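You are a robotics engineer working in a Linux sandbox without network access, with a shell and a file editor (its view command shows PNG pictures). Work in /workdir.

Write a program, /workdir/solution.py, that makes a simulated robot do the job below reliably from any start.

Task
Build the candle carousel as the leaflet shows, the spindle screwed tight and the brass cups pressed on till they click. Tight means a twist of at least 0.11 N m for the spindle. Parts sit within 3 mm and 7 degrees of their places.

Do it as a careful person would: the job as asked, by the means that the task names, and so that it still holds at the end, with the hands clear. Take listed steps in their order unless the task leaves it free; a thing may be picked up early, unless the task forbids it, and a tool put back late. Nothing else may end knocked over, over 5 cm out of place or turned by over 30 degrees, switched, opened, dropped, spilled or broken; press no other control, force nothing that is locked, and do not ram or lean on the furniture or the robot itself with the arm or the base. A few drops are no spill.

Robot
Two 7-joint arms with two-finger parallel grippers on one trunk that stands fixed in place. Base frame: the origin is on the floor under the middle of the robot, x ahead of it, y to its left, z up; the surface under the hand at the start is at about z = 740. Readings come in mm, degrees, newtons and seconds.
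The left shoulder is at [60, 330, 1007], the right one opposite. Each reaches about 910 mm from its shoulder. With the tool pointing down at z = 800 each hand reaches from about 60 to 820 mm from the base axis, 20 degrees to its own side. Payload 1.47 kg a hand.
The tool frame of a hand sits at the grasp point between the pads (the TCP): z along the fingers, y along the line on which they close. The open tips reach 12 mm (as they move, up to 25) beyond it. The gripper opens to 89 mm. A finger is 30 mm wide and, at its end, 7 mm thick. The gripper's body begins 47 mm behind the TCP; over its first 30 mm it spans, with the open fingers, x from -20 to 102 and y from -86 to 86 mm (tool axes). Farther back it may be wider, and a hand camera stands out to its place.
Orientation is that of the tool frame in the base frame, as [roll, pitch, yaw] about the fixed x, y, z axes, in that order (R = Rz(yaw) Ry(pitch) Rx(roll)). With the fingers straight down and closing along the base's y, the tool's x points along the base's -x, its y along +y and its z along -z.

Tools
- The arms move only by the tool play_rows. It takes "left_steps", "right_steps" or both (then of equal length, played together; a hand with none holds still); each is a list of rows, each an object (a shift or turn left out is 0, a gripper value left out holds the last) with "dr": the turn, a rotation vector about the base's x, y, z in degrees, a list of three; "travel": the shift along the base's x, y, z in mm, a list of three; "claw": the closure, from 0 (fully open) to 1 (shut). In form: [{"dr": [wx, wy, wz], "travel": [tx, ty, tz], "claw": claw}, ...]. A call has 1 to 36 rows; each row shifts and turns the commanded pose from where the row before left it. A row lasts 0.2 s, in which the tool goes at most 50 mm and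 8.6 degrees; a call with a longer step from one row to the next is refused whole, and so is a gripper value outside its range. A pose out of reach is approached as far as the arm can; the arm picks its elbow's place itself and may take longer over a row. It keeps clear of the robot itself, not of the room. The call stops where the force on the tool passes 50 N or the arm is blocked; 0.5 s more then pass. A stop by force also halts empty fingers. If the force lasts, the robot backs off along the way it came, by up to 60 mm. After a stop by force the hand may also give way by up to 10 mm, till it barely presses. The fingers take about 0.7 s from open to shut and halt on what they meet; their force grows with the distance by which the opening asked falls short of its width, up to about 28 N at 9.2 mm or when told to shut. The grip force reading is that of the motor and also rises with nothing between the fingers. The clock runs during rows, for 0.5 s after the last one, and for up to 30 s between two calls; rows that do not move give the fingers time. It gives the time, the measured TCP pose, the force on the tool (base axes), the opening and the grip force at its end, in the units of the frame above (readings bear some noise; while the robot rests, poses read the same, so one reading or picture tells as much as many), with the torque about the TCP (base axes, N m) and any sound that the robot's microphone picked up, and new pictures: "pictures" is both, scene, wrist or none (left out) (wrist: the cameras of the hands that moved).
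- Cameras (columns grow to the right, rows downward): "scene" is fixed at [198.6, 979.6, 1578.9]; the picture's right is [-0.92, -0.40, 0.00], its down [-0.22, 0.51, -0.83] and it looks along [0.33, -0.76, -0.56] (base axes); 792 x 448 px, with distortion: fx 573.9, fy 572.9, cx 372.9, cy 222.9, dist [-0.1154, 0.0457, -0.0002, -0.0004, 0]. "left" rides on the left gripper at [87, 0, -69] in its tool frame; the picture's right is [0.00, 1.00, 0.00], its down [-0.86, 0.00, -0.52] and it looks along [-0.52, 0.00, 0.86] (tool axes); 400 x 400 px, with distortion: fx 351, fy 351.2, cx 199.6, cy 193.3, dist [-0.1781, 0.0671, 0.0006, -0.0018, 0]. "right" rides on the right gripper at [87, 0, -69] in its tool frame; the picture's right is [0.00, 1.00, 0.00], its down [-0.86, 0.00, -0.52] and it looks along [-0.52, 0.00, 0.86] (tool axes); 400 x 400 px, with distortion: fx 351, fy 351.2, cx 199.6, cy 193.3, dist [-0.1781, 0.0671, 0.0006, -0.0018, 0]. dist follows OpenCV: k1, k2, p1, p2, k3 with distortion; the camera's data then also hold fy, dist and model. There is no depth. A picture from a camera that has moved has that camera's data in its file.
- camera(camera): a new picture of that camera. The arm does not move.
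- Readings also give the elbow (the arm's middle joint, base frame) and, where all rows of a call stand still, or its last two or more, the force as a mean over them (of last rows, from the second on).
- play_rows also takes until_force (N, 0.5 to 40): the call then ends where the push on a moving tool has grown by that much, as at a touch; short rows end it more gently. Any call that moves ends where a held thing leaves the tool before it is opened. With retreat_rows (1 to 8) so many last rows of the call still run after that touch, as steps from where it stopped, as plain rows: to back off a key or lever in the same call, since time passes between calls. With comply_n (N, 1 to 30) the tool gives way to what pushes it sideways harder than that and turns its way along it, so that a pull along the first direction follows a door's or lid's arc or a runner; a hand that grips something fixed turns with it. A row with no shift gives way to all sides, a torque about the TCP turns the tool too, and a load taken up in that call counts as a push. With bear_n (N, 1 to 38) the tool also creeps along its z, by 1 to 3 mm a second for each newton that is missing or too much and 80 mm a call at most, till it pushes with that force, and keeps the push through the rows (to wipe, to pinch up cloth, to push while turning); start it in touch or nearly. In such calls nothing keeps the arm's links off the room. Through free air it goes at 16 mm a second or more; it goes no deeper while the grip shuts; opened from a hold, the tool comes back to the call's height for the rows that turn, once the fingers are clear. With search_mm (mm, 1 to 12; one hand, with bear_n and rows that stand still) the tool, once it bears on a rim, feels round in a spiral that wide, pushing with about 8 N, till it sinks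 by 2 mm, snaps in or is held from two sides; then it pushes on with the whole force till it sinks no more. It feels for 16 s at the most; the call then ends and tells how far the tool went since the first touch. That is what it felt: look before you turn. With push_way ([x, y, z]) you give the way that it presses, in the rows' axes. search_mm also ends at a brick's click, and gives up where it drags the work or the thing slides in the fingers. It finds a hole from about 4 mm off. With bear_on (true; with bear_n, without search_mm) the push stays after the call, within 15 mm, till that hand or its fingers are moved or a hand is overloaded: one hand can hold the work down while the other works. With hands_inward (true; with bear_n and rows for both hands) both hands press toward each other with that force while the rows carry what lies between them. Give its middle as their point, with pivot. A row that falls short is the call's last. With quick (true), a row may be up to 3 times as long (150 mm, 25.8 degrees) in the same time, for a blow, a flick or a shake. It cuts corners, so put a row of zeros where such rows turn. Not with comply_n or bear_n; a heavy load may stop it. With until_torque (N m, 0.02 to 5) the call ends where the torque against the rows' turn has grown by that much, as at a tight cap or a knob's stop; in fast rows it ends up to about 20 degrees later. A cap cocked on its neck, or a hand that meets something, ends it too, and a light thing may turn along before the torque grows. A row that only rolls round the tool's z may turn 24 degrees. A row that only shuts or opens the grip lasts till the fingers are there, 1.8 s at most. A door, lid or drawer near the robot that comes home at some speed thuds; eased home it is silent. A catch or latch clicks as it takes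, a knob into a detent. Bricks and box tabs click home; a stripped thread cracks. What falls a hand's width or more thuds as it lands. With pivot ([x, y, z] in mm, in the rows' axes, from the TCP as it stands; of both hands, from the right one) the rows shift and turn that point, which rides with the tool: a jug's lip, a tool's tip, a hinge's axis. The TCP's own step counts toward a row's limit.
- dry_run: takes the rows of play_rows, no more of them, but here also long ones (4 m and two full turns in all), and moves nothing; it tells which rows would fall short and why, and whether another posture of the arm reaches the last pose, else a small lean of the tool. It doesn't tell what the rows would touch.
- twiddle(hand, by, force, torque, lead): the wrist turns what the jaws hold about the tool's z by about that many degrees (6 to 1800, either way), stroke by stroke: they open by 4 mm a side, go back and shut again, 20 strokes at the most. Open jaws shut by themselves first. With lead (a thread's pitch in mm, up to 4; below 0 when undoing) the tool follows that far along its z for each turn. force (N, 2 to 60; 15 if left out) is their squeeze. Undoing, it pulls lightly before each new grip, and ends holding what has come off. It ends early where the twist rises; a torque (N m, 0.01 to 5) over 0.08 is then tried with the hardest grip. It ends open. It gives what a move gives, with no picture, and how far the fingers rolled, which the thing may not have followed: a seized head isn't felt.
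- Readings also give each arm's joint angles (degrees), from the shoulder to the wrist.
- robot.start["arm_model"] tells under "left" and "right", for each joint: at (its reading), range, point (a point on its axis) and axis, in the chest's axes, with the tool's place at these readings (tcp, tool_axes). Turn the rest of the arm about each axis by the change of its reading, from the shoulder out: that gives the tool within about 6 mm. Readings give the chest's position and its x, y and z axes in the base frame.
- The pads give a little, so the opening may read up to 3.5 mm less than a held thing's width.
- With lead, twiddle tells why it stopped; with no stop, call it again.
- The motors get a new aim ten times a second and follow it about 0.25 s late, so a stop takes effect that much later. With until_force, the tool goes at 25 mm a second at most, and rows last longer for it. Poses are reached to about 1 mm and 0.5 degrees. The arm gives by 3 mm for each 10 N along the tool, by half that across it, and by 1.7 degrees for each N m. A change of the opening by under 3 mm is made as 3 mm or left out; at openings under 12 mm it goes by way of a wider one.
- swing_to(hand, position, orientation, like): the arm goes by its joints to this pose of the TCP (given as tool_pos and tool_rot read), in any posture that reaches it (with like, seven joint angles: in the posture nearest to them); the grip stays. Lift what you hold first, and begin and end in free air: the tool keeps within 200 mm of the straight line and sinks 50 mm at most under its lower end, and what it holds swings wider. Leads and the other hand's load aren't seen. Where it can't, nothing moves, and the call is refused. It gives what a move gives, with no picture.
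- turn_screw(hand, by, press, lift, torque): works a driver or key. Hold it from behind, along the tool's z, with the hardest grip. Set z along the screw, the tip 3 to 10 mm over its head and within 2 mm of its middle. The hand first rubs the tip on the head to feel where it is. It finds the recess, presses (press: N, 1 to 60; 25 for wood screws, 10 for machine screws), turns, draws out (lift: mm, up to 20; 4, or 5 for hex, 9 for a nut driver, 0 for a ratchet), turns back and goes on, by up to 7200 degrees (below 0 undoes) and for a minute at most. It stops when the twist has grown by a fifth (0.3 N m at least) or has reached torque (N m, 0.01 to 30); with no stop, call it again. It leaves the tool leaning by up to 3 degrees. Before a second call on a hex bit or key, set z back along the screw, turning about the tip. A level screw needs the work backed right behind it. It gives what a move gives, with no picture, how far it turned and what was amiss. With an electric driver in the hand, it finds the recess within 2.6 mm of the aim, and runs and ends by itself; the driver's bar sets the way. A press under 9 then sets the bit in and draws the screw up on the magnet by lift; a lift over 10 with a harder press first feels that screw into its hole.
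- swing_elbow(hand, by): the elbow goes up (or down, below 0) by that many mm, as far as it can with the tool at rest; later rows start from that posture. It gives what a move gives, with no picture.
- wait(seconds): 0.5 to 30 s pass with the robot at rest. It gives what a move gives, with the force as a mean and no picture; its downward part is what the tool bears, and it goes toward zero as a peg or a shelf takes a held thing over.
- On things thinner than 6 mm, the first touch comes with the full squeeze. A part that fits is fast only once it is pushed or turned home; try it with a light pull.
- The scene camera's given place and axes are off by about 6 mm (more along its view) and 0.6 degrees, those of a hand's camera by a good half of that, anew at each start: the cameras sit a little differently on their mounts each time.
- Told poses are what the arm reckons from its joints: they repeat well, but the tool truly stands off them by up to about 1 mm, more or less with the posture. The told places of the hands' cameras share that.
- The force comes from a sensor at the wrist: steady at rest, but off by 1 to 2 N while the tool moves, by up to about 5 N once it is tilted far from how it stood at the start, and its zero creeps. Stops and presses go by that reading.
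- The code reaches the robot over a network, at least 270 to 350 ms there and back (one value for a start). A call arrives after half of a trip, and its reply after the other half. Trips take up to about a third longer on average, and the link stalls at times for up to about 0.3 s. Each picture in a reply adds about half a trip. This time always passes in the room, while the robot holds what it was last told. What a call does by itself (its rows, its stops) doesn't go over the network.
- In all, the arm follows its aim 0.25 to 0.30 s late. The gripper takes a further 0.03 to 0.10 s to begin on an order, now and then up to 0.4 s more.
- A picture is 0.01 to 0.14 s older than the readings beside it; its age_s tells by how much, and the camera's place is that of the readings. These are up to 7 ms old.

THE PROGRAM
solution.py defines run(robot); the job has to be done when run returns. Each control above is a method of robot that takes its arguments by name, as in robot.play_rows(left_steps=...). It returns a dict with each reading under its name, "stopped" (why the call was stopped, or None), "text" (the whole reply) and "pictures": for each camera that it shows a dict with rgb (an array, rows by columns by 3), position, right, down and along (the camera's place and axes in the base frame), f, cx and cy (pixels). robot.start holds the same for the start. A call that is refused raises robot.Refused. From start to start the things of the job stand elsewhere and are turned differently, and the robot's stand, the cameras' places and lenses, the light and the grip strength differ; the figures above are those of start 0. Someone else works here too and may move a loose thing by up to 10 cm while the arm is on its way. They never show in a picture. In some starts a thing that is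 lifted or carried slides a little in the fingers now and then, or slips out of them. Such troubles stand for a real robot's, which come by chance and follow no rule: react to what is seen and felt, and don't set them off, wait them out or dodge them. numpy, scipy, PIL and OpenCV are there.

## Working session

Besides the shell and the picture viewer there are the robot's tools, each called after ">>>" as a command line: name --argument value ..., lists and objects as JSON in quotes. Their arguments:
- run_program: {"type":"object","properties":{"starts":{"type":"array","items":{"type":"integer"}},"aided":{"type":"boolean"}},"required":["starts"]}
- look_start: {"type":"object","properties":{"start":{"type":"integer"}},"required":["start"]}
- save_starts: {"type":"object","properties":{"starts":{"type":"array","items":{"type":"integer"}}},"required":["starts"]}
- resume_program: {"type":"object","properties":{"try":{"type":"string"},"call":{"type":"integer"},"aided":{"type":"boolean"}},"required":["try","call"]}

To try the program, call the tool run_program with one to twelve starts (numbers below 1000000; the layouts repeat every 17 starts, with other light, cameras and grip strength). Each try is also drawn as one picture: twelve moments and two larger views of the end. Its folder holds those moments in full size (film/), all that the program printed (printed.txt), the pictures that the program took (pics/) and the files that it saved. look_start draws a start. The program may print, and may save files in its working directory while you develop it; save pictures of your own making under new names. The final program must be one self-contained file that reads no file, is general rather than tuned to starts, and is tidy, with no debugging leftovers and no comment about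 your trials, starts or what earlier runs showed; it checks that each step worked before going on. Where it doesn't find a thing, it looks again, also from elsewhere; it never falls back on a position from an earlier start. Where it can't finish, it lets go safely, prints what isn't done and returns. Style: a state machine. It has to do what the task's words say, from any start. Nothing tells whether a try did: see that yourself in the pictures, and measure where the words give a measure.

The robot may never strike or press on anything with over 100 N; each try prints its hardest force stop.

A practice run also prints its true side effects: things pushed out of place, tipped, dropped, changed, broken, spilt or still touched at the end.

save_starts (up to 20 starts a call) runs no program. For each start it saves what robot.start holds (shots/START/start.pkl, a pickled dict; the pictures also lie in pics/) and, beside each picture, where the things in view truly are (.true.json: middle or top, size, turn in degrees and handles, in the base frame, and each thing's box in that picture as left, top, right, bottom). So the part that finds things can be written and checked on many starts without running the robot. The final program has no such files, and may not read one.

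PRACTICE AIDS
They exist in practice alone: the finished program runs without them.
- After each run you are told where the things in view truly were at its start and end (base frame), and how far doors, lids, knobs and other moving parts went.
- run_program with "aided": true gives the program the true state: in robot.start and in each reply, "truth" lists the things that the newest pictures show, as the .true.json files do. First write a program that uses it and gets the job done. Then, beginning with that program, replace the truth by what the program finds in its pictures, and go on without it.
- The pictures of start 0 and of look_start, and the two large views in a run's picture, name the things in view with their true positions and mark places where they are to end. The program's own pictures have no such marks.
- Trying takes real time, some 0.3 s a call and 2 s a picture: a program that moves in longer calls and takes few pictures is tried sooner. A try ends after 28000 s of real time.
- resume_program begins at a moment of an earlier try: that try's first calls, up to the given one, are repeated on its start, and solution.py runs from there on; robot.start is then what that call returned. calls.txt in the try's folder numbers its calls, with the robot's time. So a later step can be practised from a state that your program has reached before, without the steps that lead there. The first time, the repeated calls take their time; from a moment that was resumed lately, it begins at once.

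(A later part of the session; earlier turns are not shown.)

```bash
cd /workdir/dev; cat m0_head.py m1a_solid.py m1b_parts.py
```

```text
"""Builds the candle carousel: base, spindle, cups, candles, hub and six vanes, in the leaflet's order."""
import itertools
import math

import cv2
import numpy as np
from scipy.spatial import ConvexHull, cKDTree
from scipy.spatial.transform import Rotation

# ---------------------------------------------------------------- geometry

EX, EY, EZ = np.eye(3)
TABLE = 740.0
HANDS = ("left", "right")
OTHER = {"left": "right", "right": "left"}
DOWN = np.diag([-1.0, 1.0, -1.0])


def norm(v, axis=-1):
    return np.linalg.norm(v, axis=axis)


def unit(v):
    v = np.asarray(v, float)
    return v / np.maximum(norm(v), 1e-9)[..., None]


def turn(vector):
    """Rotation matrix of a rotation vector in degrees."""
    return Rotation.from_rotvec(np.asarray(vector, float), degrees=True).as_matrix()


def turn_of(matrix):
    return Rotation.from_matrix(matrix).as_rotvec(degrees=True)


def rot_y(degrees):
    return turn(np.multiply.outer(degrees, EY))


def rot_z(degrees):
    return turn(np.multiply.outer(degrees, EZ))


def angle(a, b):
    return np.degrees(np.arccos(np.clip((unit(a) * unit(b)).sum(-1), -1, 1)))


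def heading(v):
    return math.degrees(math.atan2(v[1], v[0]))


def wrap(degrees, period=360):
    return (degrees + period / 2) % period - period / 2


def align(a, b):
    """Smallest rotation that takes direction a to direction b."""
    axis = np.cross(a, b)
    if norm(axis) < 1e-9:
        axis = np.cross(a, [0.3, 0.5, 0.8])
    return turn(unit(axis) * angle(a, b))


def pose(position=(0, 0, 0), rotation=None):
    T = np.eye(4)
    T[:3, 3] = position
    if rotation is not None:
        T[:3, :3] = rotation
    return T


def inv(T):
    return np.linalg.inv(T)


def put(T, points):
    return np.asarray(points, float) @ T[:3, :3].T + T[:3, 3]


def shifted(T, by):
    return pose(by) @ T


def turned(T, rotation, about):
    return pose(about - rotation @ about, rotation) @ T


def apart(A, B):
    """Distance (mm) and turn (degrees) between two poses."""
    return norm(A[:3, 3] - B[:3, 3]), norm(turn_of(A[:3, :3] @ B[:3, :3].T))


# ---------------------------------------------------------------- shapes of the parts and of the hand

GREY, WOOD, WALNUT, RED, GOLD, BLACK = range(6)


class Solid:
    """A convex piece of one material. Only the outlines of crisp pieces are matched to pictures."""

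    def __init__(self, corners, material, crisp=True):
        self.corners, self.material, self.crisp = np.asarray(corners, float), material, crisp
        self.hull = ConvexHull(self.corners)
        self.planes = np.unique(self.hull.equations.round(5), axis=0)
        self.middle = self.corners.mean(0)
        self.radius = norm(self.corners - self.middle).max()

    def distance(self, points):
        """Distance of points from the piece (at least); below zero inside."""
        return (points @ self.planes[:, :3].T + self.planes[:, 3]).max(-1)

    def cast(self, eye, rays):
        depth = np.full(len(rays), np.inf)
        close = np.flatnonzero(norm(np.cross(rays, self.middle - eye)) < self.radius * norm(rays))
        closing = rays[close] @ self.planes[:, :3].T
        reach = -(self.planes[:, :3] @ eye + self.planes[:, 3]) / np.where(closing == 0, 1e-12, closing)
        enter = np.where(closing < 0, reach, 0).max(1)
        leave = np.where(closing >= 0, reach, np.inf).min(1)
        depth[close] = np.where(enter < leave, enter, np.inf)
        return depth


def box(xs, ys, zs, material=BLACK, crisp=True):
    return Solid(list(itertools.product(xs, ys, zs)), material, crisp)


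def lathe(profile, material, at=(0, 0, 0), crisp=True):
    """A convex turned piece from (radius, height) pairs."""
    a = np.linspace(0, 2 * np.pi, 64 if max(profile)[0] > 30 else 28, endpoint=False)
    rings = [np.c_[r * np.cos(a), r * np.sin(a), np.full(len(a), z)] for r, z in profile]
    return Solid(np.concatenate(rings) + at, material, crisp)


def skin(solids, spacing):
    """Evenly spread surface points: position, normal, material and the area each stands for."""
    rng = np.random.default_rng(0)
    out = []
    for solid in solids:
        faces = solid.corners[solid.hull.simplices]
        areas = norm(np.cross(faces[:, 1] - faces[:, 0], faces[:, 2] - faces[:, 0])) / 2
        count = max(6, int(areas.sum() / spacing ** 2))
        face = rng.choice(len(faces), 12 * count, p=areas / areas.sum())
        points = np.einsum("nk,nkj->nj", rng.dirichlet([1, 1, 1], len(face)), faces[face])
        normals = solid.hull.equations[face, :3]
        where, chosen, gap = np.c_[points, normals * spacing], [0], np.inf
        for _ in range(count - 1):
            gap = np.minimum(gap, norm(where - where[chosen[-1]]))
            chosen.append(gap.argmax())
        rows = np.c_[points, normals, np.full((len(face), 2), [solid.material, areas.sum() / count])][chosen]
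        for other in solids:
            if other is not solid:
                rows = rows[other.distance(rows[:, :3]) > 0.01]
        out.append(rows)
    return np.concatenate(out)


def cloud_of(solids, spacing):
    points = np.concatenate([s.corners for s in solids] + [skin(solids, spacing)[:, :3]])
    return points[np.sort(np.unique((points / (0.5 * spacing)).round(), axis=0, return_index=True)[1])]


def tip_reach(opening):
    """How far the finger tips stand beyond the TCP."""
    return math.sqrt(56.9 ** 2 - (min(opening, 89) / 2 - 8.3) ** 2) - 31.5


def hand_boxes(inner, outer):
    """Middles and half sizes of boxes that hold the hand at all openings from inner to outer."""
    near, far, tip, back = inner / 2, outer / 2, max(tip_reach(inner), tip_reach(outer)), tip_reach(outer)
    spans = [((-31, 31), (-56, 56), (-100, -44)), ((-41, 41), (-56, 56), (-165, -100)),
             ((-61, -28), (-20, 20), (-124, -80)), ((69, 116), (-19, 19), (-104, -61)), ((35, 90), (-9, 9), (-130, -88))]
    for s in (-1, 1):
        spans += [((-15.3, 15.3), (s * near, s * (far + 7.3)), (back - 45, tip)),
                  ((-9, 9), (s * near, s * (far + 13.5)), (back - 45, tip - 4)),
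                  ((-17, 17), (s * near, s * (far + 21)), (-47, tip - 37)),
                  ((-9, 9), (s * near, s * (57 + 0.75 * far)), (-55 - 0.85 * far, tip - 56))]
    spans = np.array(spans, float)
    return spans.mean(2), np.ptp(spans, axis=2) / 2


def box_corners(boxes):
    return (boxes[0][:, None] + boxes[1][:, None] * np.array(list(itertools.product((-1, 1), repeat=3)))).reshape(-1, 3)


def box_points(boxes):
    """Points along all edges of the boxes."""
    out = []
    for middle, half in zip(*boxes):
        marks = np.array(list(itertools.product(*(np.linspace(-1, 1, int(h / 3.5) + 2) for h in half))))
        out.append(middle + half * marks[(abs(marks) == 1).sum(1) >= 2])
    return np.concatenate(out)


def box_gap(boxes, points):
    """Least distance from any of the points to the boxes; below zero inside."""
    if not len(points):
        return np.inf
    beyond = abs(points[:, None] - boxes[0]) - boxes[1]
    deepest = beyond.max(2).min()
    return deepest if deepest < 0 else math.sqrt((np.maximum(beyond, 0) ** 2).sum(2).min())


def hand_solids(opening):
    """The hand as cameras see it; its pads are exact enough to tell a camera's place on its mount."""
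    tip, y = tip_reach(opening), opening / 2
    solids = []
    for s in (-1, 1):
        edge = [(15.4, tip - 45), (15.4, tip - 1.2), (14.2, tip)]
        solids += [Solid([(a * x, s * (y + t), z) for a in (-1, 1) for t in (0.4, 7.35) for x, z in edge], BLACK),
                   box((-10, 10), (s * (y + 5), s * (y + 15)), (tip - 45, tip - 3), crisp=False),
                   box((-17, 17), (s * (y + 1), s * (y + 24)), (-50, tip - 34), crisp=False),
                   box((-9, 9), (s * (y + 10), s * (57 + 0.7 * y)), (-55 - 0.8 * y, tip - 52), crisp=False)]
    return solids + [box((-32, 32), (-55, 55), (-250, -46), crisp=False)]


LENS = pose((87, 0, -69), Rotation.from_matrix([[0, -0.855, -0.519], [1, 0, 0], [0, -0.519, 0.855]]).as_matrix())
LENS_BOX = [box((72, 112), (-15, 15), (-100, -64), crisp=False)]


class Grasp:
    """A pose of the tool in a part's frame. A fitting grasp is one with which the part can be mounted."""

    def __init__(self, tool, width, cost, fitting, slack=12):
        self.tool, self.width, self.cost, self.fitting, self.slack = tool, width, cost, fitting, slack
        self.opening = width + slack


def pinches(spot, closing, down, width, depth, leans, cost=0.0, fitting=True, lean_cost=0.0):
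    """Grasps that come along 'down', leant about the closing line, and reach 'depth' past the spot."""
    across = np.cross(closing, down)
    for lean, flip in itertools.product(leans, (1, -1)):
        axes = turn(closing * lean) @ np.array([across, closing, down]).T
        side = -1 if lean > 0 else 1
        corner = spot + down * depth + across * side * (15 - abs(lean) / 3)
        tcp = corner - axes @ [15 * side, 0, tip_reach(width)]
        yield Grasp(pose(tcp, axes * [flip, flip, 1]), width, cost + lean_cost * abs(lean), fitting)


def askew(grasp, spot, rotation, cost):
    """The same grasp with the tool turned off square: the closing pads bring a light part into line."""
    spread = 0.55 * norm(turn_of(rotation))
    return Grasp(turned(grasp.tool, rotation, spot), grasp.width, grasp.cost + cost, False, grasp.slack + spread)


def directions(count):
    k = np.arange(count) + 0.5
    z = 1 - 2 * k / count
    return np.c_[np.sqrt(1 - z * z) * np.cos(2.39996 * k), np.sqrt(1 - z * z) * np.sin(2.39996 * k), z]


def all_round(attitudes, step):
    return np.array([rot_z(a) @ attitude for attitude in attitudes for a in np.arange(0, 360, step)])


class Kind:
    """A sort of part: its shape, the material and point it is found by, how it may rest and be held."""

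    def __init__(self, name, solids, key, anchor, rests, grasps, foot=(0, 0, 0), turned_part=True, grain=4.0):
        self.name, self.solids, self.key, self.rests, self.round = name, solids, key, np.array(rests), turned_part
        self.anchor, self.foot = np.array(anchor, float), np.array(foot, float)
        self.cloud = cloud_of(solids, grain)
        self.hull = self.cloud[ConvexHull(self.cloud).vertices]
        self.reach = norm(self.hull - self.anchor).max()
        self.skin = skin(solids, math.sqrt(sum(s.hull.area for s in solids) / 130))
        self.spins = [pose(rotation=rot_z(a)) for a in range(0, 360, 15)] if turned_part else [np.eye(4)]
        self.grasps = [g for g in grasps if box_gap(hand_boxes(g.opening - 11, g.opening), put(inv(g.tool), self.cloud)) > 0]


BASE_TOP, STUD_CIRCLE, CUP_FLOOR, PIN_FOOT, HUB_TOP, SLOT_INNER = 21.3, 55.0, 10.0, 157.0, 44.0, 22.0
STUDS = [rot_z(a) @ EX * STUD_CIRCLE + EZ * BASE_TOP for a in (0, 120, 240)]
SLOTS = [pose(rotation=rot_z(a)) @ pose((SLOT_INNER, 0, HUB_TOP)) for a in range(0, 360, 60)]
UPRIGHT, OVERTURNED = np.eye(3), rot_y(180)
PITCH = turn(EX * 30.15)


def base_kind():
    solids = [lathe([(84.7, 3.3), (84.7, 15.2), (78.5, BASE_TOP)], WALNUT),
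              lathe([(2.9, BASE_TOP), (2.9, 31), (1.9, 32.2)], GOLD)]
    solids += [lathe([(2.3, 0), (2.3, 4.5), (1.3, 5.5)], GOLD, stud) for stud in STUDS]
    solids.append(lathe([(70, 0), (70, 3.3)], BLACK, crisp=False))
    grasps = pinches(EZ * 28, EY, -EZ, 6, 4.7, (0, 15, 30, 45), lean_cost=0.2)
    return Kind("base", solids, WALNUT, (0, 0, BASE_TOP), [UPRIGHT], grasps, grain=6)


def spindle_kind():
    solids = [lathe([(15.8, 0), (15.8, 13), (7, 22.2)], WOOD), lathe([(6.9, 22.2), (6.9, 125.5)], WOOD),
              lathe([(6.9, 125.5), (12.8, 130), (12.8, 146), (6.8, 151)], WOOD), lathe([(6.8, 151), (6.8, PIN_FOOT)], WOOD),
              lathe([(2.2, PIN_FOOT), (2.2, 188), (1, 190)], GOLD)]
    grasps = []
    for height, cost in ((75, 0), (55, 2), (100, 3)):
        grasps += pinches(EZ * height, EY, EX, 14, 9, (0, 15, 30, 45), cost, lean_cost=0.03)
        grasps += pinches(EZ * height, EY, EX, 14, 9, (-20, -40), cost + 3, fitting=False)
    grasps += pinches(EZ * 138, EY, -EZ, 26, 10, (0,), 2)
    return Kind("spindle", solids, WOOD, (0, 0, 75), [UPRIGHT, *all_round([rot_y(91.3)], 6)], grasps)


def cup_kind():
    solids = [lathe([(18.5, 0), (18.9, 1.5), (18.9, 8.7)], GOLD), lathe([(11.4, 8.7), (11.4, 23.7)], GOLD)]
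    grasps = [*pinches(EZ * 17, EY, -EZ, 23, 7, (0, 10, 20, 30, 40, 50, 65), lean_cost=0.15),
              *pinches(EZ * 17, EY, -EZ, 23, 7, (80, 90), 12, fitting=False),
              *pinches(EZ * 4, EY, -EZ, 38, 2, (0, 20, 40), 15, fitting=False),
              *pinches(EZ * 4, EY, EZ, 38, 4, (0, 20, 40, 60, 80), 10, fitting=False)]
    return Kind("cup", solids, GOLD, (0, 0, 10), [UPRIGHT, OVERTURNED, *all_round([rot_y(116), rot_y(90)], 20)], grasps, grain=3)


def candle_kind():
    solids = [lathe([(6.9, 0), (6.9, 57.5), (2.7, 64.5)], GOLD)]
    grasps = [*pinches(EZ * 45, EY, -EZ, 14, 13, (0, 10, 20, 30, 45), lean_cost=0.1),
              *pinches(EZ * 43, EY, EX, 14, 5, (50, 35, 20), 6),
              *pinches(EZ * 14, EY, EX, 14, 5, (0, -20, -40, 20), 8, fitting=False),
              *pinches(EZ * 43, EY, EX, 14, 5, (0, -25), 8, fitting=False)]
    return Kind("candle", solids, GOLD, (0, 0, 35), [UPRIGHT, *all_round([rot_y(90)], 12)], grasps, grain=3)


def hub_kind():
    solids = [lathe([(46.9, 21.8), (47.9, 22.8), (47.9, HUB_TOP - 1), (46.9, HUB_TOP)], WOOD),
              lathe([(8.9, HUB_TOP), (8.9, 59.6), (4.5, 64)], RED), lathe([(17, 0), (17, 21.8)], WOOD, crisp=False)]
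    grasps = [*pinches(EZ * 53, EY, -EZ, 18, 7, (0, 15, 30, 45, 60), lean_cost=0.2),
              *pinches(EZ * 12, EY, EZ, 34, 7, (0, 25, 50, 70), 12, fitting=False),
              *pinches(EZ * 33 - EX * 36, EZ, EX, 22, 10, (0, 30), 15, fitting=False)]
    rests = [UPRIGHT, *all_round([rot_y(a) for a in (35, 90, 155)], 20)]
    return Kind("hub", solids, WOOD, (0, 0, 35), rests, grasps, grain=5)


def vane_kind():
    blade = [(x, s * w, t) for x, w in ((32, 7.9), (83.4, 18.8), (92.5, 8.9)) for s in (-1, 1) for t in (-1.1, 1.1)]
    solids = [box((0, 35.6), (-1.9, 1.9), (0, 21.7), WOOD), box((0, 19.8), (-1.9, 1.9), (-21.6, 0), WOOD),
              Solid(np.array(blade) @ PITCH.T + EZ * 12.9, RED)]
    grasps = list(pinches(np.array([13.0, 0, 12]), EY, -EZ, 4, 9, (0, 15, 30, -15, -30), lean_cost=0.1))
    edge, face = PITCH[:, 1], PITCH[:, 2]
    for side, (x, depth, cost) in itertools.product((1, -1), ((72, 6, 0), (72, 0, 3), (60, 3, 4), (80, 2, 4))):
        spot = np.array([x, 0, 12.9])
        for grasp in pinches(spot, face, edge * side, 2.2, depth, range(-75, 76, 15), cost, False, 0.04):
            grasps.append(grasp)
            if x == 72:
                grasps += [askew(grasp, spot, turn(grasp.tool[:3, axis] * a), 0.5 * abs(a))
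                           for axis, a in itertools.product((0, 2), (-30, -15, 15, 30))]
    rests = all_round([UPRIGHT] + [rot_y(-10) @ turn(EX * a) for a in (90, -90, 60, -60, 120, -120)], 15)
    return Kind("vane", solids, RED, (65, 0, 12.9), rests, grasps, (10, 0, -21.6), False, 3)


# ---------------------------------------------------------------- the workplace, measured from the candle rack


class Room:
    """The bolted racks, and the walls, leaflets and other kit that the arms have to keep off."""

    RACKS = [box((-15.8, 15.8), (-67.5, 67.5), (0, 22), WOOD), box((106.5, 141.5), (-585, -295), (0, 23.4), WOOD)]
    LEAFLETS = [Solid([(x, y, z) for y in ys for x, z in ((188, 0), (366, 270), (385, 0))], GREY, False)
                for ys in ((-368, 58), (333, 770))]
    OTHER_KIT = [box((62, 100), (178, 340), (0, 48), GREY, False), box((72, 90), (186, 330), (0, 165), GREY, False),
                 box((-128, 0), (243, 350), (0, 24), GREY, False), box((-150, 160), (385, 800), (0, 130), GREY, False)]
    RIGHT_WALL, BACK_WALL = -750.0, 388.0
    HOLES = [(0, y, 5) for y in (-50, 0, 50)]

    def __init__(self, T):
        self.pose = T
        self.cloud = put(T, cloud_of(self.RACKS, 5))

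    def gap(self, points):
        """Distance of each point from walls, leaflets and the other kit."""
        local = put(inv(self.pose), points)
        gaps = [local[..., 1] - self.RIGHT_WALL, self.BACK_WALL - local[..., 0]]
        return np.min(gaps + [solid.distance(local) for solid in self.LEAFLETS + self.OTHER_KIT], axis=0)

    def screens(self):
        return [(self.RACKS + self.LEAFLETS + self.OTHER_KIT, self.pose)]
```

```bash
cd /workdir/dev; cat m2_view.py m2b_fit.py
```

```text
# ---------------------------------------------------------------- pictures


def ramp(x, zero, one):
    return np.clip((x - zero) / (one - zero), 0, 1)


class View:
    """One picture: where its camera stood, and how much each pixel looks like each material."""

    def __init__(self, picture, name, mount=None, white=None):
        self.name, self.doubt = name, 6.0 if name == "scene" else 0.8
        axes = np.array([picture[k] for k in ("right", "down", "along")], float).T
        self.told = pose(picture["position"], Rotation.from_matrix(axes).as_matrix())
        self.place(np.eye(4) if mount is None else mount)
        self.f = np.array([picture["f"], picture.get("fy", picture["f"])], float)
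        self.centre = np.array([picture["cx"], picture["cy"]], float)
        self.dist = np.array(picture.get("dist", [0] * 5), float)
        self.screens = []
        image = cv2.GaussianBlur(np.asarray(picture["rgb"], np.float32), (0, 0), 0.7)
        self.size = np.array(image.shape[1::-1])
        self.white = self.table_colour(image) if white is None else white
        image = image / self.white.astype(np.float32)
        self.image = image / np.float32(np.percentile(image[..., 1], 60))
        self.maps = self.materials()

    def place(self, mount):
        self.pose = self.told @ mount
        self.eye = self.pose[:3, 3]

    def table_colour(self, image):
        grid = np.mgrid[4:self.size[0]:6, 4:self.size[1]:6].reshape(2, -1).T
        pixels = image[grid[:, 1], grid[:, 0]]
        spots = self.on_level(grid, TABLE)
        plain = (np.ptp(pixels, axis=1) < 0.3 * pixels.max(1)) & (pixels[:, 1] > 0.6 * np.median(pixels[:, 1]))
        table = plain & (abs(spots[:, 0] - 520) < 260) & (abs(spots[:, 1]) < 470)
        pixels = pixels[table if table.sum() > 100 else plain]
        return np.median(pixels / pixels[:, 1:2], axis=0)

    def materials(self):
        r, g, b = np.moveaxis(self.image, -1, 0)
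        rich = (r - b) / (r + 0.04)
        hue = np.degrees(np.arctan2(g - b, r - g))
        tinted = ramp(rich, 0.14, 0.28) * ramp(r - b, 0.04, 0.09)
        maps = np.empty(r.shape + (6,), np.float32)
        maps[..., RED] = tinted * ramp(hue, 19, 11) * ramp(hue, -40, -25)
        maps[..., WALNUT] = tinted * ramp(hue, 12, 19) * ramp(hue, 43, 37) * ramp(rich, 0.72, 0.62)
        maps[..., WOOD] = tinted * ramp(hue, 35, 42) * ramp(hue, 80, 68) * ramp(rich, 0.68, 0.58)
        maps[..., GOLD] = ramp(rich, 0.54, 0.66) * ramp(hue, 28, 40) * ramp(r - b, 0.06, 0.14)
        maps[..., BLACK] = (1 - tinted) * ramp(g, 0.62, 0.45)
        maps[..., GREY] = (1 - tinted) * ramp(g, 0.3, 0.5)
        return maps

    def flat(self, points):
        """Points on the ideal picture plane, and their depths."""
        local = (points - self.eye) @ self.pose[:3, :3]
        return local[..., :2] / np.maximum(local[..., 2:], 1.0), local[..., 2]

    def distort(self, xy):
        k1, k2, p1, p2 = self.dist[:4]
        x, y = np.moveaxis(np.clip(xy, -2, 2), -1, 0)
        rr = x * x + y * y
        gain = 1 + rr * (k1 + k2 * rr)
        bent = np.stack([x * gain + 2 * p1 * x * y + p2 * (rr + 2 * x * x),
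                         y * gain + 2 * p2 * x * y + p1 * (rr + 2 * y * y)], -1)
        return bent * self.f + self.centre

    def pixels(self, points):
        xy, depth = self.flat(np.asarray(points, float))
        return np.where(depth[..., None] > 10, self.distort(xy), -99.0)

    def within(self, pixels, margin=2):
        return ((pixels >= margin) & (pixels <= self.size - 1 - margin)).all(-1)

    def directions(self, xy):
        return np.c_[xy, np.ones(len(xy))] @ self.pose[:3, :3].T

    def rays(self, pixels):
        ideal = cv2.undistortPoints(((np.reshape(pixels, (-1, 2)) - self.centre) / self.f)[:, None], np.eye(3), self.dist)
        return self.directions(ideal[:, 0])

    def on_level(self, pixels, z):
        rays = self.rays(pixels)
        return self.eye + rays * ((z - self.eye[2]) / np.minimum(rays[:, 2], -1e-3))[:, None]

    @staticmethod
    def sample(image, pixels):
        flat = pixels.reshape(-1, 2).astype(np.float32)
        rows = np.zeros((-(-len(flat) // 512) * 512, 2), np.float32)
        rows[:len(flat)] = flat
        out = cv2.remap(image, rows.reshape(-1, 512, 2), None, cv2.INTER_LINEAR, borderMode=cv2.BORDER_REPLICATE)
        return out.reshape(len(rows), -1)[:len(flat)].reshape(pixels.shape[:-1] + image.shape[2:])

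    def cast(self, things, rays):
        """Depth, material and solid number of what each ray meets first among (solids, pose) things."""
        depth = np.full(len(rays), np.inf)
        material = np.full(len(rays), GREY)
        number = np.full(len(rays), -1)
        count = itertools.count()
        for solids, T in things:
            eye, local = (self.eye - T[:3, 3]) @ T[:3, :3], rays @ T[:3, :3]
            for solid in solids:
                hit, index = solid.cast(eye, local), next(count)
                nearer = hit < depth
                depth[nearer], material[nearer], number[nearer] = hit[nearer], solid.material, index
        return depth, material, number

    def outline(self, solids, T, screens, spacing=4.0):
        """Visible points where a model's material ends: model points, picture normals, materials, origins."""
        found = []
        for index, solid in enumerate(solids):
            xy, depth = self.flat(put(T, solid.corners))
            if not solid.crisp or depth.min() < 12:
                continue
            a = cv2.convexHull(xy.astype(np.float32) * 1000, returnPoints=False)[:, 0]
            b = np.roll(a, -1)
            side = xy[b] - xy[a]
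            ends = np.cumsum(norm(side) * self.f[0])
            marks = np.arange(0.5, max(8, min(150, int(ends[-1] / spacing))))
            marks *= ends[-1] / len(marks)
            k = np.searchsorted(ends, marks)
            share = 1 - (ends[k] - marks) / (norm(side[k]) * self.f[0])
            normal = unit(side[k][:, ::-1] * [1, -1])
            normal *= np.sign((normal * (xy[a[k]] - xy.mean(0))).sum(1))[:, None]
            points = solid.corners[a[k]] + share[:, None] * (solid.corners[b[k]] - solid.corners[a[k]])
            found.append(np.c_[points, normal, np.full(len(k), solid.material), np.full(len(k), index), a[k], b[k], share])
        if not found:
            return np.zeros((0, 10))
        found = np.concatenate(found)
        found = found[self.within(self.pixels(put(T, found[:, :3])), 4)]
        xy = self.flat(put(T, found[:, :3]))[0]
        step = found[:, 3:5] / self.f[0]
        things = [(solids, T)] + list(screens)
        inner = self.cast(things, self.directions(xy - 0.3 * step))
        outer = self.cast(things, self.directions(xy + 2.0 * step))
        depth = self.flat(put(T, found[:, :3]))[1]
        clear = (outer[0] > depth - 1) | (outer[2] < len(solids))
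        return found[(inner[2] == found[:, 6]) & (outer[1] != found[:, 5]) & clear]

    def edges(self, outline, T, reach):
        """For each outline point, the offset (pixels) to the matching edge in the picture, or nan."""
        steps = np.arange(-reach - 3, reach + 3.1, 0.5)
        xy = self.flat(put(T, outline[:, :3]))[0]
        pixels = self.distort(xy[:, None] + outline[:, None, 3:5] * steps[None, :, None] / self.f[0])
        colour = self.sample(self.image, pixels) @ np.array([[1, 0, 0.12], [-1, 1, 0.12], [0, -1, 0.12]])
        member = np.zeros(pixels.shape[:2])
        for material in np.unique(outline[:, 5]).astype(int):
            rows = outline[:, 5] == material
            member[rows] = self.sample(np.ascontiguousarray(self.maps[..., material]), pixels[rows])
        slope = norm(np.roll(colour, 1, 1) - np.roll(colour, -1, 1))
        inside = np.maximum(np.roll(member, 2, 1), np.roll(member, 4, 1))
        fall = np.clip(inside - np.minimum(np.roll(member, -3, 1), np.roll(member, -5, 1)), 0, 1)
        peak = (slope >= np.roll(slope, 1, 1)) & (slope > np.roll(slope, -1, 1)) & (abs(steps) <= reach)
        merit = np.sqrt(slope) * fall * peak * (fall > 0.3) * self.within(pixels) * np.exp(-0.5 * (steps / reach) ** 2)
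        rows, k = np.arange(len(outline)), np.clip(merit.argmax(1), 1, len(steps) - 2)
        before, at, after = (slope[rows, k + d] for d in (-1, 0, 1))
        offset = steps[k] + 0.25 * (after - before) / np.maximum(2 * at - before - after, 1e-9)
        return np.where(merit[rows, k] > 0.04, offset, np.nan)

    def slopes(self, points, normals):
        """How fast points move along their picture normals (pixels per mm), as base-frame vectors."""
        xy, depth = self.flat(points)
        return np.c_[normals, -(normals * xy).sum(1)] @ self.pose[:3, :3].T * (self.f[0] / depth)[:, None]


# ---------------------------------------------------------------- fitting shapes to pictures

LOOSE = (8.0, 8.0, 8.0, 10.0, 10.0, 10.0)
LEVEL = (8.0, 8.0, 0.6, 0.15, 0.15, 10.0)
FIXED = (1e-3,) * 6


class Body:
    """A shape whose pose is being fitted. 'spread' is the doubt about it along and about 'axes'."""

    def __init__(self, solids, T, spread=LOOSE, axes=None, pivot=None, only=None):
        self.solids, self.pose, self.spread, self.only = solids, T.copy(), np.array(spread, float), only
        self.axes = np.eye(3) if axes is None else axes
        self.pivot = np.mean([s.middle for s in solids], axis=0) if pivot is None else pivot
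        self.support, self.count = 0.0, 0

    def good(self, support=0.6, count=15):
        return self.support >= support and self.count >= count


def fit(bodies, views, screens=(), reaches=(10, 6, 3, 2), datum=None, mounts=None):
    """Move the bodies till their outlines lie on the pictures' edges.

    Each picture but the datum may shift a little, since an arm stands off its told pose. With mounts
    (a pose for each hand's camera) the cameras' places on their mounts are fitted too.
    """
    names = list(mounts or ())
    first_view, first_mount = 6 * len(bodies), 6 * len(bodies) + 4 * len(views)
    spread = np.concatenate([b.spread for b in bodies] + [[1e-3 if v is datum else v.doubt] * 3 + [0.3] for v in views]
                            + [[4, 4, 4, 0.5, 0.5, 0.5]] * len(names))
    total = np.zeros(len(spread))
    for final, reach in [(False, r) for r in reaches] + [(True, 2)]:
        rows, offsets, weights, tallies = [], [], [], np.zeros((len(bodies), 2))
        for (i, body), (j, view) in itertools.product(enumerate(bodies), enumerate(views)):
            if body.only not in (None, view):
                continue
            drift = total[first_view + 4 * j:][:4]
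            T = body.pose if body.only else shifted(body.pose, drift[:3])
            hiding = list(screens) + [(b.solids, shifted(b.pose, drift[:3])) for b in bodies if b is not body and not b.only]
            outline = view.outline(body.solids, T, [] if body.only else view.screens + hiding)
            if len(outline) < 3:
                continue
            offset = view.edges(outline, T, reach) - drift[3]
            tallies[i] += (abs(offset) < 1.3).sum(), len(offset)
            outline, offset = outline[np.isfinite(offset)], offset[np.isfinite(offset)]
            points = put(T, outline[:, :3])
            slope = view.slopes(points, outline[:, 3:5])
            row = np.zeros((len(points), len(spread)))
            row[:, 6 * i:6 * i + 6] = np.c_[slope @ body.axes, np.radians(np.cross(points - put(T, body.pivot), slope)) @ body.axes]
            if not body.only:
                row[:, first_view + 4 * j:][:, :4] = np.c_[slope, np.ones(len(points))]
            if view.name in names:
                axes = view.pose[:3, :3]
                row[:, first_mount + 6 * names.index(view.name):][:, :6] = \
                    -np.c_[slope @ axes, np.radians(np.cross(points - view.eye, slope)) @ axes]
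            rows.append(row)
            offsets.append(offset)
            weights.append(np.full(len(offset), 4 * min(1, 50 / max(len(offset), 1))))
        for body, (matched, count) in zip(bodies, tallies):
            body.support, body.count = matched / max(count, 1), int(matched)
        if final or not rows:
            return
        rows, offsets, weights = np.concatenate(rows), np.concatenate(offsets), np.concatenate(weights)
        step = np.zeros(len(spread))
        for scale in (1.0, 0.6, 0.35, 0.25, 0.25):
            weighted = rows.T * (weights / (1 + ((offsets - rows @ step) / max(0.5, scale * reach)) ** 2))
            step = np.linalg.solve(weighted @ rows + np.diag(spread ** -2), weighted @ offsets - total * spread ** -2)
        total += step
        for i, body in enumerate(bodies):
            move, spin = step[6 * i:6 * i + 6].reshape(2, 3) @ body.axes.T
            body.pose = shifted(turned(body.pose, turn(spin), put(body.pose, body.pivot)), move)
        for k, name in enumerate(names):
            move, spin = step[first_mount + 6 * k:][:6].reshape(2, 3)
            mounts[name] = mounts[name] @ pose(move, turn(spin))
        for view in views:
            if view.name in names:
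                view.place(mounts[view.name])


class Evidence:
    """What speaks for and against each material at each pixel, with known things left out."""

    CELL = 3

    def __init__(self, view, known):
        self.view = view
        columns, rows = -(-view.size // self.CELL)
        grid = (np.mgrid[:rows, :columns][::-1].reshape(2, -1).T + 0.5) * self.CELL - 0.5
        rays = view.rays(grid)
        depth = view.cast(view.screens + known, rays)[0].reshape(rows, columns)
        depth = cv2.erode(np.minimum(depth, 1e5).astype(np.float32), np.ones((3, 3)))
        self.depth = cv2.resize(depth, None, fx=self.CELL, fy=self.CELL, interpolation=cv2.INTER_NEAREST)
        self.depth = self.depth[:view.size[1], :view.size[0]]
        taken = self.depth < 1e5
        self.votes = view.maps * np.where(taken, 0.5, 1.3)[..., None] - 0.3 - 0.7 * view.maps[..., GREY:GREY + 1]
        self.free = view.maps * ~taken[..., None]

    def seeds(self, material, height, spacing):
        """Rays through unexplained pixels of a material, about 'spacing' mm apart at that height."""
        mask = cv2.blur(np.ascontiguousarray(self.free[..., material]), (3, 3)) > 0.6
        pixels = np.argwhere(mask)[::2, ::-1].astype(float)
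        if not len(pixels):
            return np.zeros((0, 3))
        spots = self.view.on_level(pixels, height)
        return spots[np.unique((spots / spacing).round(), axis=0, return_index=True)[1]]

    def weigh(self, surface, rotations, positions):
        """For each pose, the area (mm2) that the picture confirms less the area it denies, and the area in sight."""
        points = np.einsum("nij,kj->nki", rotations, surface[:, :3]) + positions[:, None]
        sight = unit(np.einsum("nji,nj->ni", rotations, self.view.eye - points.mean(1)))
        area = np.maximum(sight @ surface[:, 3:6].T, 0) * surface[:, 7]
        xy, depth = self.view.flat(points)
        pixels = self.view.distort(xy)
        u, v = np.moveaxis(np.clip(pixels.round(), 0, self.view.size - 1).astype(int), -1, 0)
        area = area * self.view.within(pixels, 0) * (depth > 10) * (self.depth[v, u] > depth - 4)
        return (self.votes[v, u, surface[:, 6].astype(int)] * area).sum(1), area.sum(1)


def weigh(evidence, surface, rotations, positions):
    total = np.zeros((2, len(positions)))
    for start in range(0, len(positions), 4000):
        part = slice(start, start + 4000)
        for item in evidence:
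            total[:, part] += item.weigh(surface, rotations[part], positions[part])
    return total


def polish(kind, evidence, T, grounded):
    """Random search round a pose for the best match of areas."""
    rng = np.random.default_rng(1)
    rotation, anchor = T[:3, :3], put(T, kind.anchor)
    for scale in (1.0, 0.7, 0.5, 0.35, 0.2):
        noise = rng.normal(0, scale, (160, 6)) * np.repeat([4.0, min(12, 500 / kind.reach)], 3) * (np.arange(160) > 0)[:, None]
        rotations, anchors = turn(noise[:, 3:]) @ rotation, anchor + noise[:, :3]
        positions = anchors - rotations @ kind.anchor
        score = weigh(evidence, kind.skin, rotations, positions)[0]
        if grounded:
            floating = (rotations[:, 2] @ kind.hull.T).min(1) + positions[:, 2] - TABLE
            score -= abs(score.max()) * np.where(floating < 0, -0.03, 0.004) * floating
        best = np.argsort(-score)[:5]
        rotation, anchor = turn(noise[best, 3:].mean(0)) @ rotation, anchors[best].mean(0)
    return pose(anchor - rotation @ kind.anchor, rotation)


def settle(kind, body, views, screens, datum):
    """Fit once more as standing square on the table, if the part nearly does."""
    if kind.round and angle(body.pose[:3, 2], EZ) < 9 and abs(body.pose[2, 3] - TABLE) < 5 and kind.name != "candle":
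        level = turned(body.pose, align(body.pose[:3, 2], EZ), put(body.pose, kind.anchor))
        level[2, 3] = TABLE
        body = Body(kind.solids, level, LEVEL)
        fit([body], views, screens, (4, 2), datum)
    return body


def best_of(kind, evidence, screens, rotations, positions, tries, grounded, datum=None):
    """Polish and fit the most promising of many poses; returns the body that fits best, or None."""
    score = weigh(evidence, kind.skin, rotations, positions)[0]
    views, best, merit = [e.view for e in evidence], None, 0
    for _ in range(tries):
        if not len(score) or score.max() < 60:
            break
        k = score.argmax()
        anchors = positions + rotations @ kind.anchor
        alike = angle(rotations[:, :, 2], rotations[k, :, 2]) < 25
        if not kind.round:
            alike &= angle(rotations[:, :, 0], rotations[k, :, 0]) < 25
        score[alike & (norm(anchors - anchors[k]) < max(15, 0.3 * kind.reach))] = -1
        body = Body(kind.solids, polish(kind, evidence, pose(positions[k], rotations[k]), grounded))
        fit([body], views, screens, (8, 5, 3, 2), datum)
        if grounded:
            body = settle(kind, body, views, screens, datum)
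        confirmed, seen = weigh(evidence, kind.skin, body.pose[None, :3, :3], body.pose[None, :3, 3])[:, 0]
        body.match = confirmed / max(seen, 1)
        if body.good(0.4) and body.match > 0.3 and confirmed * body.support > merit:
            best, merit = body, confirmed * body.support
        if best is body and body.good(0.85, 40) and body.match > 0.75:
            break
    return best


def any_attitude(kind):
    if kind.round:
        return np.array([align(EZ, d) for d in directions(200)])
    return np.array([align(EX, d) @ turn(EX * a) for d in directions(100) for a in range(0, 360, 22)])


def search(kind, evidence, screens, near, radius, thorough=False):
    """Look for a part that rests within 'radius' of a place. Thorough: also leaning or raised in any way."""
    spacing = max(5.0, 0.12 * min(kind.reach, 60))
    found = []
    for item in evidence:
        spots = item.seeds(kind.key, TABLE + 15, spacing)
        spots = spots[norm(spots[:, :2] - near[:2]) < radius + 30]
        if not len(spots):
            continue
        sets = [(spots, kind.rests, (0, 5) if kind.name in ("candle", "vane") else (0,))]
        if thorough:
            crowd = np.array([len(n) for n in cKDTree(spots).query_ball_point(spots, 0.45 * kind.reach)], float)
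            cores = []
            while crowd.max() > 1 and len(cores) < 3:
                close = norm(spots - spots[crowd.argmax()]) < 0.45 * kind.reach
                cores.append(spots[close].mean(0))
                crowd[norm(spots - cores[-1]) < 0.7 * kind.reach] = 0
            sets.append((np.reshape(cores, (-1, 3)), any_attitude(kind), (0, 10, 22)))
        for seeds, rotations, lifts in sets:
            seeds = seeds[np.random.default_rng(2).permutation(len(seeds))[:16000 // len(rotations)]]
            heights = TABLE - (rotations[:, 2] @ (kind.hull - kind.anchor).T).min(1)
            for lift in lifts:
                rays = seeds - item.view.eye
                anchors = item.view.eye + rays[:, None] * ((heights + lift - item.view.eye[2]) / rays[:, 2:])[..., None]
                poses = np.tile(rotations, (len(seeds), 1, 1)), (anchors - rotations @ kind.anchor).reshape(-1, 3)
                score = weigh([item], kind.skin[::2], *poses)[0] - 1e6 * (norm(anchors[..., :2] - near[:2]).ravel() > radius)
                keep = np.argsort(-score)[:400]
                found.append([p[keep[score[keep] > 0]] for p in poses])
    if not found:
        return None
    rotations, positions = (np.concatenate(p) for p in zip(*found))
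    return best_of(kind, evidence, screens, rotations, positions, 8 if thorough else 4, True)


def spin_of(views, T, points, order, cue):
    """The turn (degrees) about a part's axis at which a pattern of that order matches the pictures best."""
    turns = np.arange(0, 360 / order, 0.5)
    total = np.zeros(len(turns))
    for view in views:
        spots = put(T, np.einsum("nij,kj->nki", rot_z(turns), points))
        pixels = view.pixels(spots)
        total += (cue(view, pixels) * view.within(pixels)).sum(1)
    return turns[total.argmax()], total.max() - np.median(total)
```

```bash
cd /workdir/dev; cat x_base.py x_kin.py x_plan.py tools.py; cat t1.py
```

```text
import math, pickle, time
import numpy as np, cv2
from scipy.spatial.transform import Rotation as Rot

def unit(v):
    v=np.asarray(v,float); return v/np.linalg.norm(v)
def rpy(a): return Rot.from_euler('xyz',a,degrees=True).as_matrix()
def to_rpy(R): return Rot.from_matrix(R).as_euler('xyz',degrees=True)
def rv(v): return Rot.from_rotvec(np.asarray(v,float),degrees=True).as_matrix()
def to_rv(R): return Rot.from_matrix(R).as_rotvec(degrees=True)
DOWN=np.diag([-1.,1,-1])
CAM_P=np.array([87.,0,-69]); CAM_R=np.array([[0,1,0],[-0.855,0,-0.519],[-0.519,0,0.855]]).T
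class Rig:
    def __init__(s,robot):
        s.r=robot; s.last=robot.start; s.log=[]; s.cmd={}
        for h in ('left','right'): s.cmd[h]=s.pose(h)
    def pose(s,h): return np.array(s.last[h+'_tool_pos'],float), rpy(s.last[h+'_tool_rot'])
    def call(s,name,**k):
        out=getattr(s.r,name)(**k)
        if 'left_tool_pos' in out: s.last=out
        return out
    def move(s,h,p,R=None,claw=None,step=45,astep=8,**k):
        p0,R0=s.pose(h); R=R0 if R is None else R
        d=np.asarray(p,float)-p0; w=to_rv(R@R0.T)
        n=max(1,int(math.ceil(max(np.linalg.norm(d)/step,np.linalg.norm(w)/astep))))
        row={'travel':(d/n).tolist(),'dr':(w/n).tolist()}
        if claw is not None: row['claw']=claw
        while n>0:
            m=min(n,36); n-=m
            out=s.call('play_rows',**{h+'_steps':[row]*m},**k)
            if out['stopped']: print('stopped',out['stopped']); break
        return out
    def grip(s,h,mm,rows=1):
        return s.call('play_rows',**{h+'_steps':[{'claw':float(np.clip(1-mm/89,0,1))}]*rows})
    def snap(s,h,tag=''):
        out=s.r.camera(camera=h); pic=out['pictures'][h]
        rec=dict(tag=tag,cam=h,pic=pic,state={k:v for k,v in s.last.items() if k not in('pictures','text')},truth=out.get('truth'))
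        s.log.append(rec); return pic
    def save(s,name='log.pkl'): pickle.dump(s.log,open(name,'wb'))
def look_pose(target,dist,az,tilt):
    R=rv([0,0,az])@rv([0,-tilt,0])@DOWN
    c=np.asarray(target,float)-R@CAM_R[:,2]*dist
    return c-R@CAM_P,R
SHOULDER={'left':np.array([60.,330,1007]),'right':np.array([60.,-330,1007])}
SIGN={'left':np.array([-1,1,-1,1,-1,1,-1.]),'right':np.ones(7)}
LOW=np.array([-175,-116,-175,-3,-175,-95,-175.]); HIGH=np.array([175,118,175,181,175,178,175.])
UPPER=np.array([52.5,0,293]); FORE=np.array([-77.5,0,342.5]); WRIST=np.array([-76.,0,97]); TOOL=149.8
def Rz(a):
    a=np.radians(a); c,s=np.cos(a),np.sin(a); o=np.zeros_like(c)
    return np.moveaxis(np.array([[c,-s,o],[s,c,o],[o,o,o+1]]),(0,1),(-2,-1))
def Ry(a):
    a=np.radians(a); c,s=np.cos(a),np.sin(a); o=np.zeros_like(c)
    return np.moveaxis(np.array([[c,o,s],[o,o+1,o],[-s,o,c]]),(0,1),(-2,-1))
def frames(h,q):
    q=np.atleast_2d(q)*SIGN[h]
    R1=Rz(q[:,0]); R2=R1@Ry(q[:,1]); R3=R2@Rz(q[:,2]); R4=R3@Ry(q[:,3]); R5=R4@Rz(q[:,4]); R6=R5@Ry(q[:,5]); R7=R6@Rz(q[:,6]+180)
    S=np.tile(SHOULDER[h],(len(q),1)); E=S+R3@UPPER; W=E+R4@FORE; T=W+R6@(WRIST+[0,0,TOOL])
    return [(S,R1),(S,R2),(E,R3),(E,R4),(W,R5),(W,R6),(T,R7)]
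def ik(h,p,R,q7=np.arange(-172,173,2.)):
    R6=R@Rz(-q7-180); d=p-SHOULDER[h]-R6@(WRIST+[0,0,TOOL])
    a,b=np.linalg.norm(UPPER),np.linalg.norm(FORE)
    c=((d*d).sum(1)-a*a-b*b)/(2*a*b); ok=np.abs(c)<1
    R6,d,q7=R6[ok],d[ok],q7[ok]
    q4=np.degrees(np.arccos(c[ok])+math.atan2(UPPER[0],UPPER[2])-math.atan2(FORE[0],FORE[2]))
    v=Ry(-q4)@UPPER+FORE; d6=np.einsum('nij,ni->nj',R6,d); s5=-d6[:,1]/v[:,0]; ok=np.abs(s5)<1
    R6,q7,q4,v,d6,s5=[np.concatenate([x[ok]]*2) for x in (R6,q7,q4,v,d6,s5)]
    q5=np.degrees(np.arcsin(s5)); n=len(q5)//2; q5[n:]=180-q5[n:]
    q6=np.degrees(np.arctan2(v[:,0]*np.cos(np.radians(q5)),v[:,2])-np.arctan2(d6[:,0],d6[:,2]))
    U=R6@Ry(-q6)@Rz(-q5)@Ry(-q4)
    q2=np.degrees(np.arccos(np.clip(U[:,2,2],-1,1))); q1=np.degrees(np.arctan2(U[:,1,2],U[:,0,2])); q3=np.degrees(np.arctan2(U[:,2,1],-U[:,2,0]))
    Q=np.r_[np.c_[q1,q2,q3,q4,q5,q6,q7],np.c_[q1+180,-q2,q3+180,q4,q5,q6,q7]]*SIGN[h]
    Q=(Q+180)%360-180
    return Q[((Q>LOW+3)&(Q<HIGH-3)).all(1)]
LINKS=[(0,(0,0,-260),(0,0,-130),60),(0,(0,0,-110),(0,0,0),48),
 (1,(0,-5,0),(0,95,0),48),(1,(0,95,0),(0,90,80),42),(1,(0,90,80),(0,0,110),44),(1,(0,0,110),(0,0,200),46),
 (2,(-52,0,-110),(-52,0,-15),46),(2,(-52,0,-60),(0,0,0),46),(2,(0,5,0),(0,-88,0),45),
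 (3,(0,-88,0),(-65,-85,85),38),(3,(-65,-85,85),(-77,0,100),42),(3,(-77,0,100),(-77,0,190),42),
 (4,(0,0,-160),(0,-60,-80),36),(4,(0,-60,-80),(0,-68,0),32),(4,(0,-65,0),(0,25,0),40),
 (5,(0,15,0),(-76,0,-10),42),(5,(-76,0,-10),(-76,0,70),42)]

def _spheres():
    out=[]
    for k,a,b,r in LINKS:
        n=int(np.linalg.norm(np.subtract(a,b))/35)+2
        out+=[(k,*(np.array(a)*(1-t)+np.array(b)*t),r) for t in np.linspace(0,1,n)]
    for y in (-40,0,40):
        for z in (-115,-80): out.append((6,0,y,z,36))
    out+=[(6,0,-62,-55,24),(6,0,62,-55,24),(6,0,-50,-20,18),(6,0,50,-20,18),(6,0,-48,0,16),(6,0,48,0,16),(6,92,0,-80,28),(6,55,0,-110,18)]
    return np.array(out)
SPH=_spheres()
def body(h,Q):
    F=frames(h,Q); out=np.empty((len(F[0][0]),len(SPH),3))
    for k in range(7):
        m=SPH[:,0]==k; loc=SPH[m,1:4]*[1,SIGN[h][0],1]
        out[:,m]=F[k][0][:,None]+np.einsum('nij,sj->nsi',F[k][1],loc)
    return out
OTHER={'left':'right','right':'left'}
class Rig2(Rig):
    room=np.array([0.,0.]); tall=[]
    def q(s,h): return np.array(s.last[h+'_joint angles'],float)
    def clear(s,h,Q,floor=True):
        C=body(h,Q); r=SPH[:,4]; x,y,z=C[...,0]-s.room[0],C[...,1]-s.room[1],C[...,2]
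        arm=(SPH[:,0]>0)&(SPH[:,0]<6)
        d=np.minimum(y+505,1000-x)-r
        lean=(800-x)*0.83+(z-740)*0.55
        d=np.minimum(d,np.maximum(np.maximum(lean,z-1010),-125-y)-r)
        d=np.minimum(d,np.maximum(np.maximum(np.abs(x-691)-12,430-y),z-905)-r)
        d=np.minimum(d,np.where(arm,z-830-r,1e3))
        if floor: d=np.minimum(d,np.where(SPH[:,0]==6,z-745-r,1e3))
        for c,rad,top in s.tall: d=np.minimum(d,np.maximum(np.hypot(C[...,0]-c[0],C[...,1]-c[1])-rad,z-top)-r)
        d=d[:,SPH[:,0]>0].min(1)
        O=body(OTHER[h],s.q(OTHER[h]))[0]; m=SPH[:,0]>1
        D=np.linalg.norm(C[:,m,None]-O[None,None],axis=-1)-r[m,None]-r[None]
        return np.minimum(d,D.min((1,2)))
    def posture(s,h,p,R,near=None,floor=True):
        Q=ik(h,np.asarray(p,float),R)
        if not len(Q): return None
        c=s.clear(h,Q,floor); E=frames(h,Q)[2][0]
        lim=np.minimum(Q-LOW,HIGH-Q); lim[:,3]=np.minimum(lim[:,3],Q[:,3]-23)
        cost=(np.maximum(0,25-lim)**2).sum(1)*0.1+np.maximum(0,45-c)**2*0.1+0.25*(np.abs(Q[:,2])+0.5*np.abs(Q[:,4]))+0.05*np.abs(Q-(s.q(h) if near is None else near)).sum(1)
        cost[c<8]=1e9; i=cost.argmin()
        return Q[i] if cost[i]<1e9 else None
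    def free(s,h,a,b,m):
        n=int(np.abs(a-b).max()/4)+2; Q=a+np.linspace(0,1,n)[:,None]*(b-a)
        T=frames(h,Q)[-1][0]
        return s.clear(h,Q).min()>m and T[:,2].min()>min(T[0,2],T[-1,2])-25
    def swing(s,h,p,R,q=None):
        q=s.posture(h,p,R) if q is None else q
        if q is None: print('no posture',h,np.round(p)); return False
        a=s.q(h); m=min(10,s.clear(h,np.array([a,q])).min()-3); path=None
        if s.free(h,a,q,m): path=[q]
        rng=np.random.default_rng(0)
        for i in range(200):
            if path: break
            v=np.clip((a+q)/2+rng.normal(0,8+i*0.3,7),LOW+5,HIGH-5)
            if s.free(h,a,v,m) and s.free(h,v,q,m): path=[v,q]
        if not path: print('no path'); return False
        for v in path:
            T,Rv=[x[0] for x in frames(h,v)[-1]]
            t0=s.last['t']
            try: o=s.call('swing_to',hand=h,position=T.tolist(),orientation=to_rpy(Rv).tolist(),like=v.tolist())
            except s.r.Refused as e: print('refused',e); return False
            print('swing',h,'dt %.1f'%(o['t']-t0),'dq',np.abs(s.q(h)-v).max().round(1),'dp',np.linalg.norm(s.pose(h)[0]-T).round(2),o['stopped'],s.q(h).round().astype(int).tolist())
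        return True
import pickle,cv2,numpy as np,json
def K(p): return np.array([[p['f'],0,p['cx']],[0,p.get('fy',p['f']),p['cy']],[0,0,1.]])
def Rc(p): return np.array([p['right'],p['down'],p['along']],float).T
def ray(p,uv):
    n=cv2.undistortPoints(np.array(uv,float).reshape(-1,1,2),K(p),np.array(p['dist'],float)).reshape(-1,2)
    return np.c_[n,np.ones(len(n))]@Rc(p).T
def onz(p,uv,z):
    r=ray(p,uv); c=np.array(p['position'],float); return c+r*((z-c[2])/r[:,2])[:,None]
def proj(p,X):
    X=(np.array(X,float).reshape(-1,3)-np.array(p['position']))@Rc(p)
    return cv2.projectPoints(X,np.zeros(3),np.zeros(3),K(p),np.array(p['dist'],float))[0].reshape(-1,2)
def sheet(ims,name,cols=4,scale=1,flip=True,labels=None,gain=1.0):
    out=[]
    for i,im in enumerate(ims):
        im=im[:,:,::-1]
        if flip: im=im[::-1,::-1]
        im=np.clip(im.astype(float)*gain,0,255).astype(np.uint8)
        im=cv2.resize(im,None,fx=scale,fy=scale,interpolation=cv2.INTER_CUBIC)
        cv2.putText(im,str(labels[i] if labels else i),(5,18),0,0.6,(0,255,0),1); out.append(im)
    while len(out)%cols: out.append(np.zeros_like(out[0]))
    cv2.imwrite('/workdir/view/'+name,np.vstack([np.hstack(out[i:i+cols]) for i in range(0,len(out),cols)]))
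def topview(p,z=740,x0=100,x1=1200,y0=-800,y1=900,s=2.0):
    xs=np.arange(x1,x0,-s); ys=np.arange(y1,y0,-s)
    X,Y=np.meshgrid(xs,ys,indexing='ij'); P=np.stack([X,Y,np.full_like(X,z)],-1).reshape(-1,3)
    uv=proj(p,P).astype(np.float32).reshape(len(xs),len(ys),2)
    im=cv2.remap(p['rgb'][:,:,::-1],uv[...,0],uv[...,1],cv2.INTER_LINEAR)
    for x in range(int(x0//100+1)*100,x1,100):
        r=int((x1-x)/s); im[r,::4]=(0,255,0); cv2.putText(im,str(x),(0,r),0,0.35,(0,255,0))
    for y in range(int(y0//100+1)*100,y1,100):
        c=int((y1-y)/s); im[::4,c]=(0,255,0); cv2.putText(im,str(y),(c,10),0,0.35,(0,255,0))
    return im
import time; t0=time.time()
from dims import *
K={k.name:k for k in (base_kind(),spindle_kind(),cup_kind(),candle_kind(),hub_kind(),vane_kind())}
print(time.time()-t0,{n:(len(k.cloud),len(k.skin),len(k.grasps),sum(g.fitting for g in k.grasps)) for n,k in K.items()})
L=pickle.load(open('../runs/004_start0/log.pkl','rb'))
D,M,Ts=pickle.load(open('f2.pkl','rb'))
w=View(L[0]['pic'],'right').white
room=Room(pose([610,245,740]))
def V(i):
    v=mkview(L[i],M,w); v.screens=[(hand_solids(v.w),v.tool)]; return v
ims=[]
for name,idx,near,th in (('vane',(0,3),(418,-67),True),('vane',(24,27),(783,-262),True),('vane',(24,26),(698,-320),True),('cup',(12,14),(498,-165),False),('hub',(19,23),(442,-238),False),('base',(28,),(587,17),False)):
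    vs=[V(i) for i in idx]; t0=time.time()
    ev=[Evidence(v,room.screens()) for v in vs]; t1=time.time()
    b=search(K[name],ev,room.screens(),np.array(near),60,th)
    print(name,'%.2f %.2f'%(t1-t0,time.time()-t1),b and (b.support,b.count,b.match,b.pose[:3,3].round(1),Rotation.from_matrix(b.pose[:3,:3]).as_euler('xyz',degrees=True).round(1)))
    ims.append(draw(vs[0],[(b.solids,b.pose)] if b else [],1))
grid(ims,'a.png',3)
```

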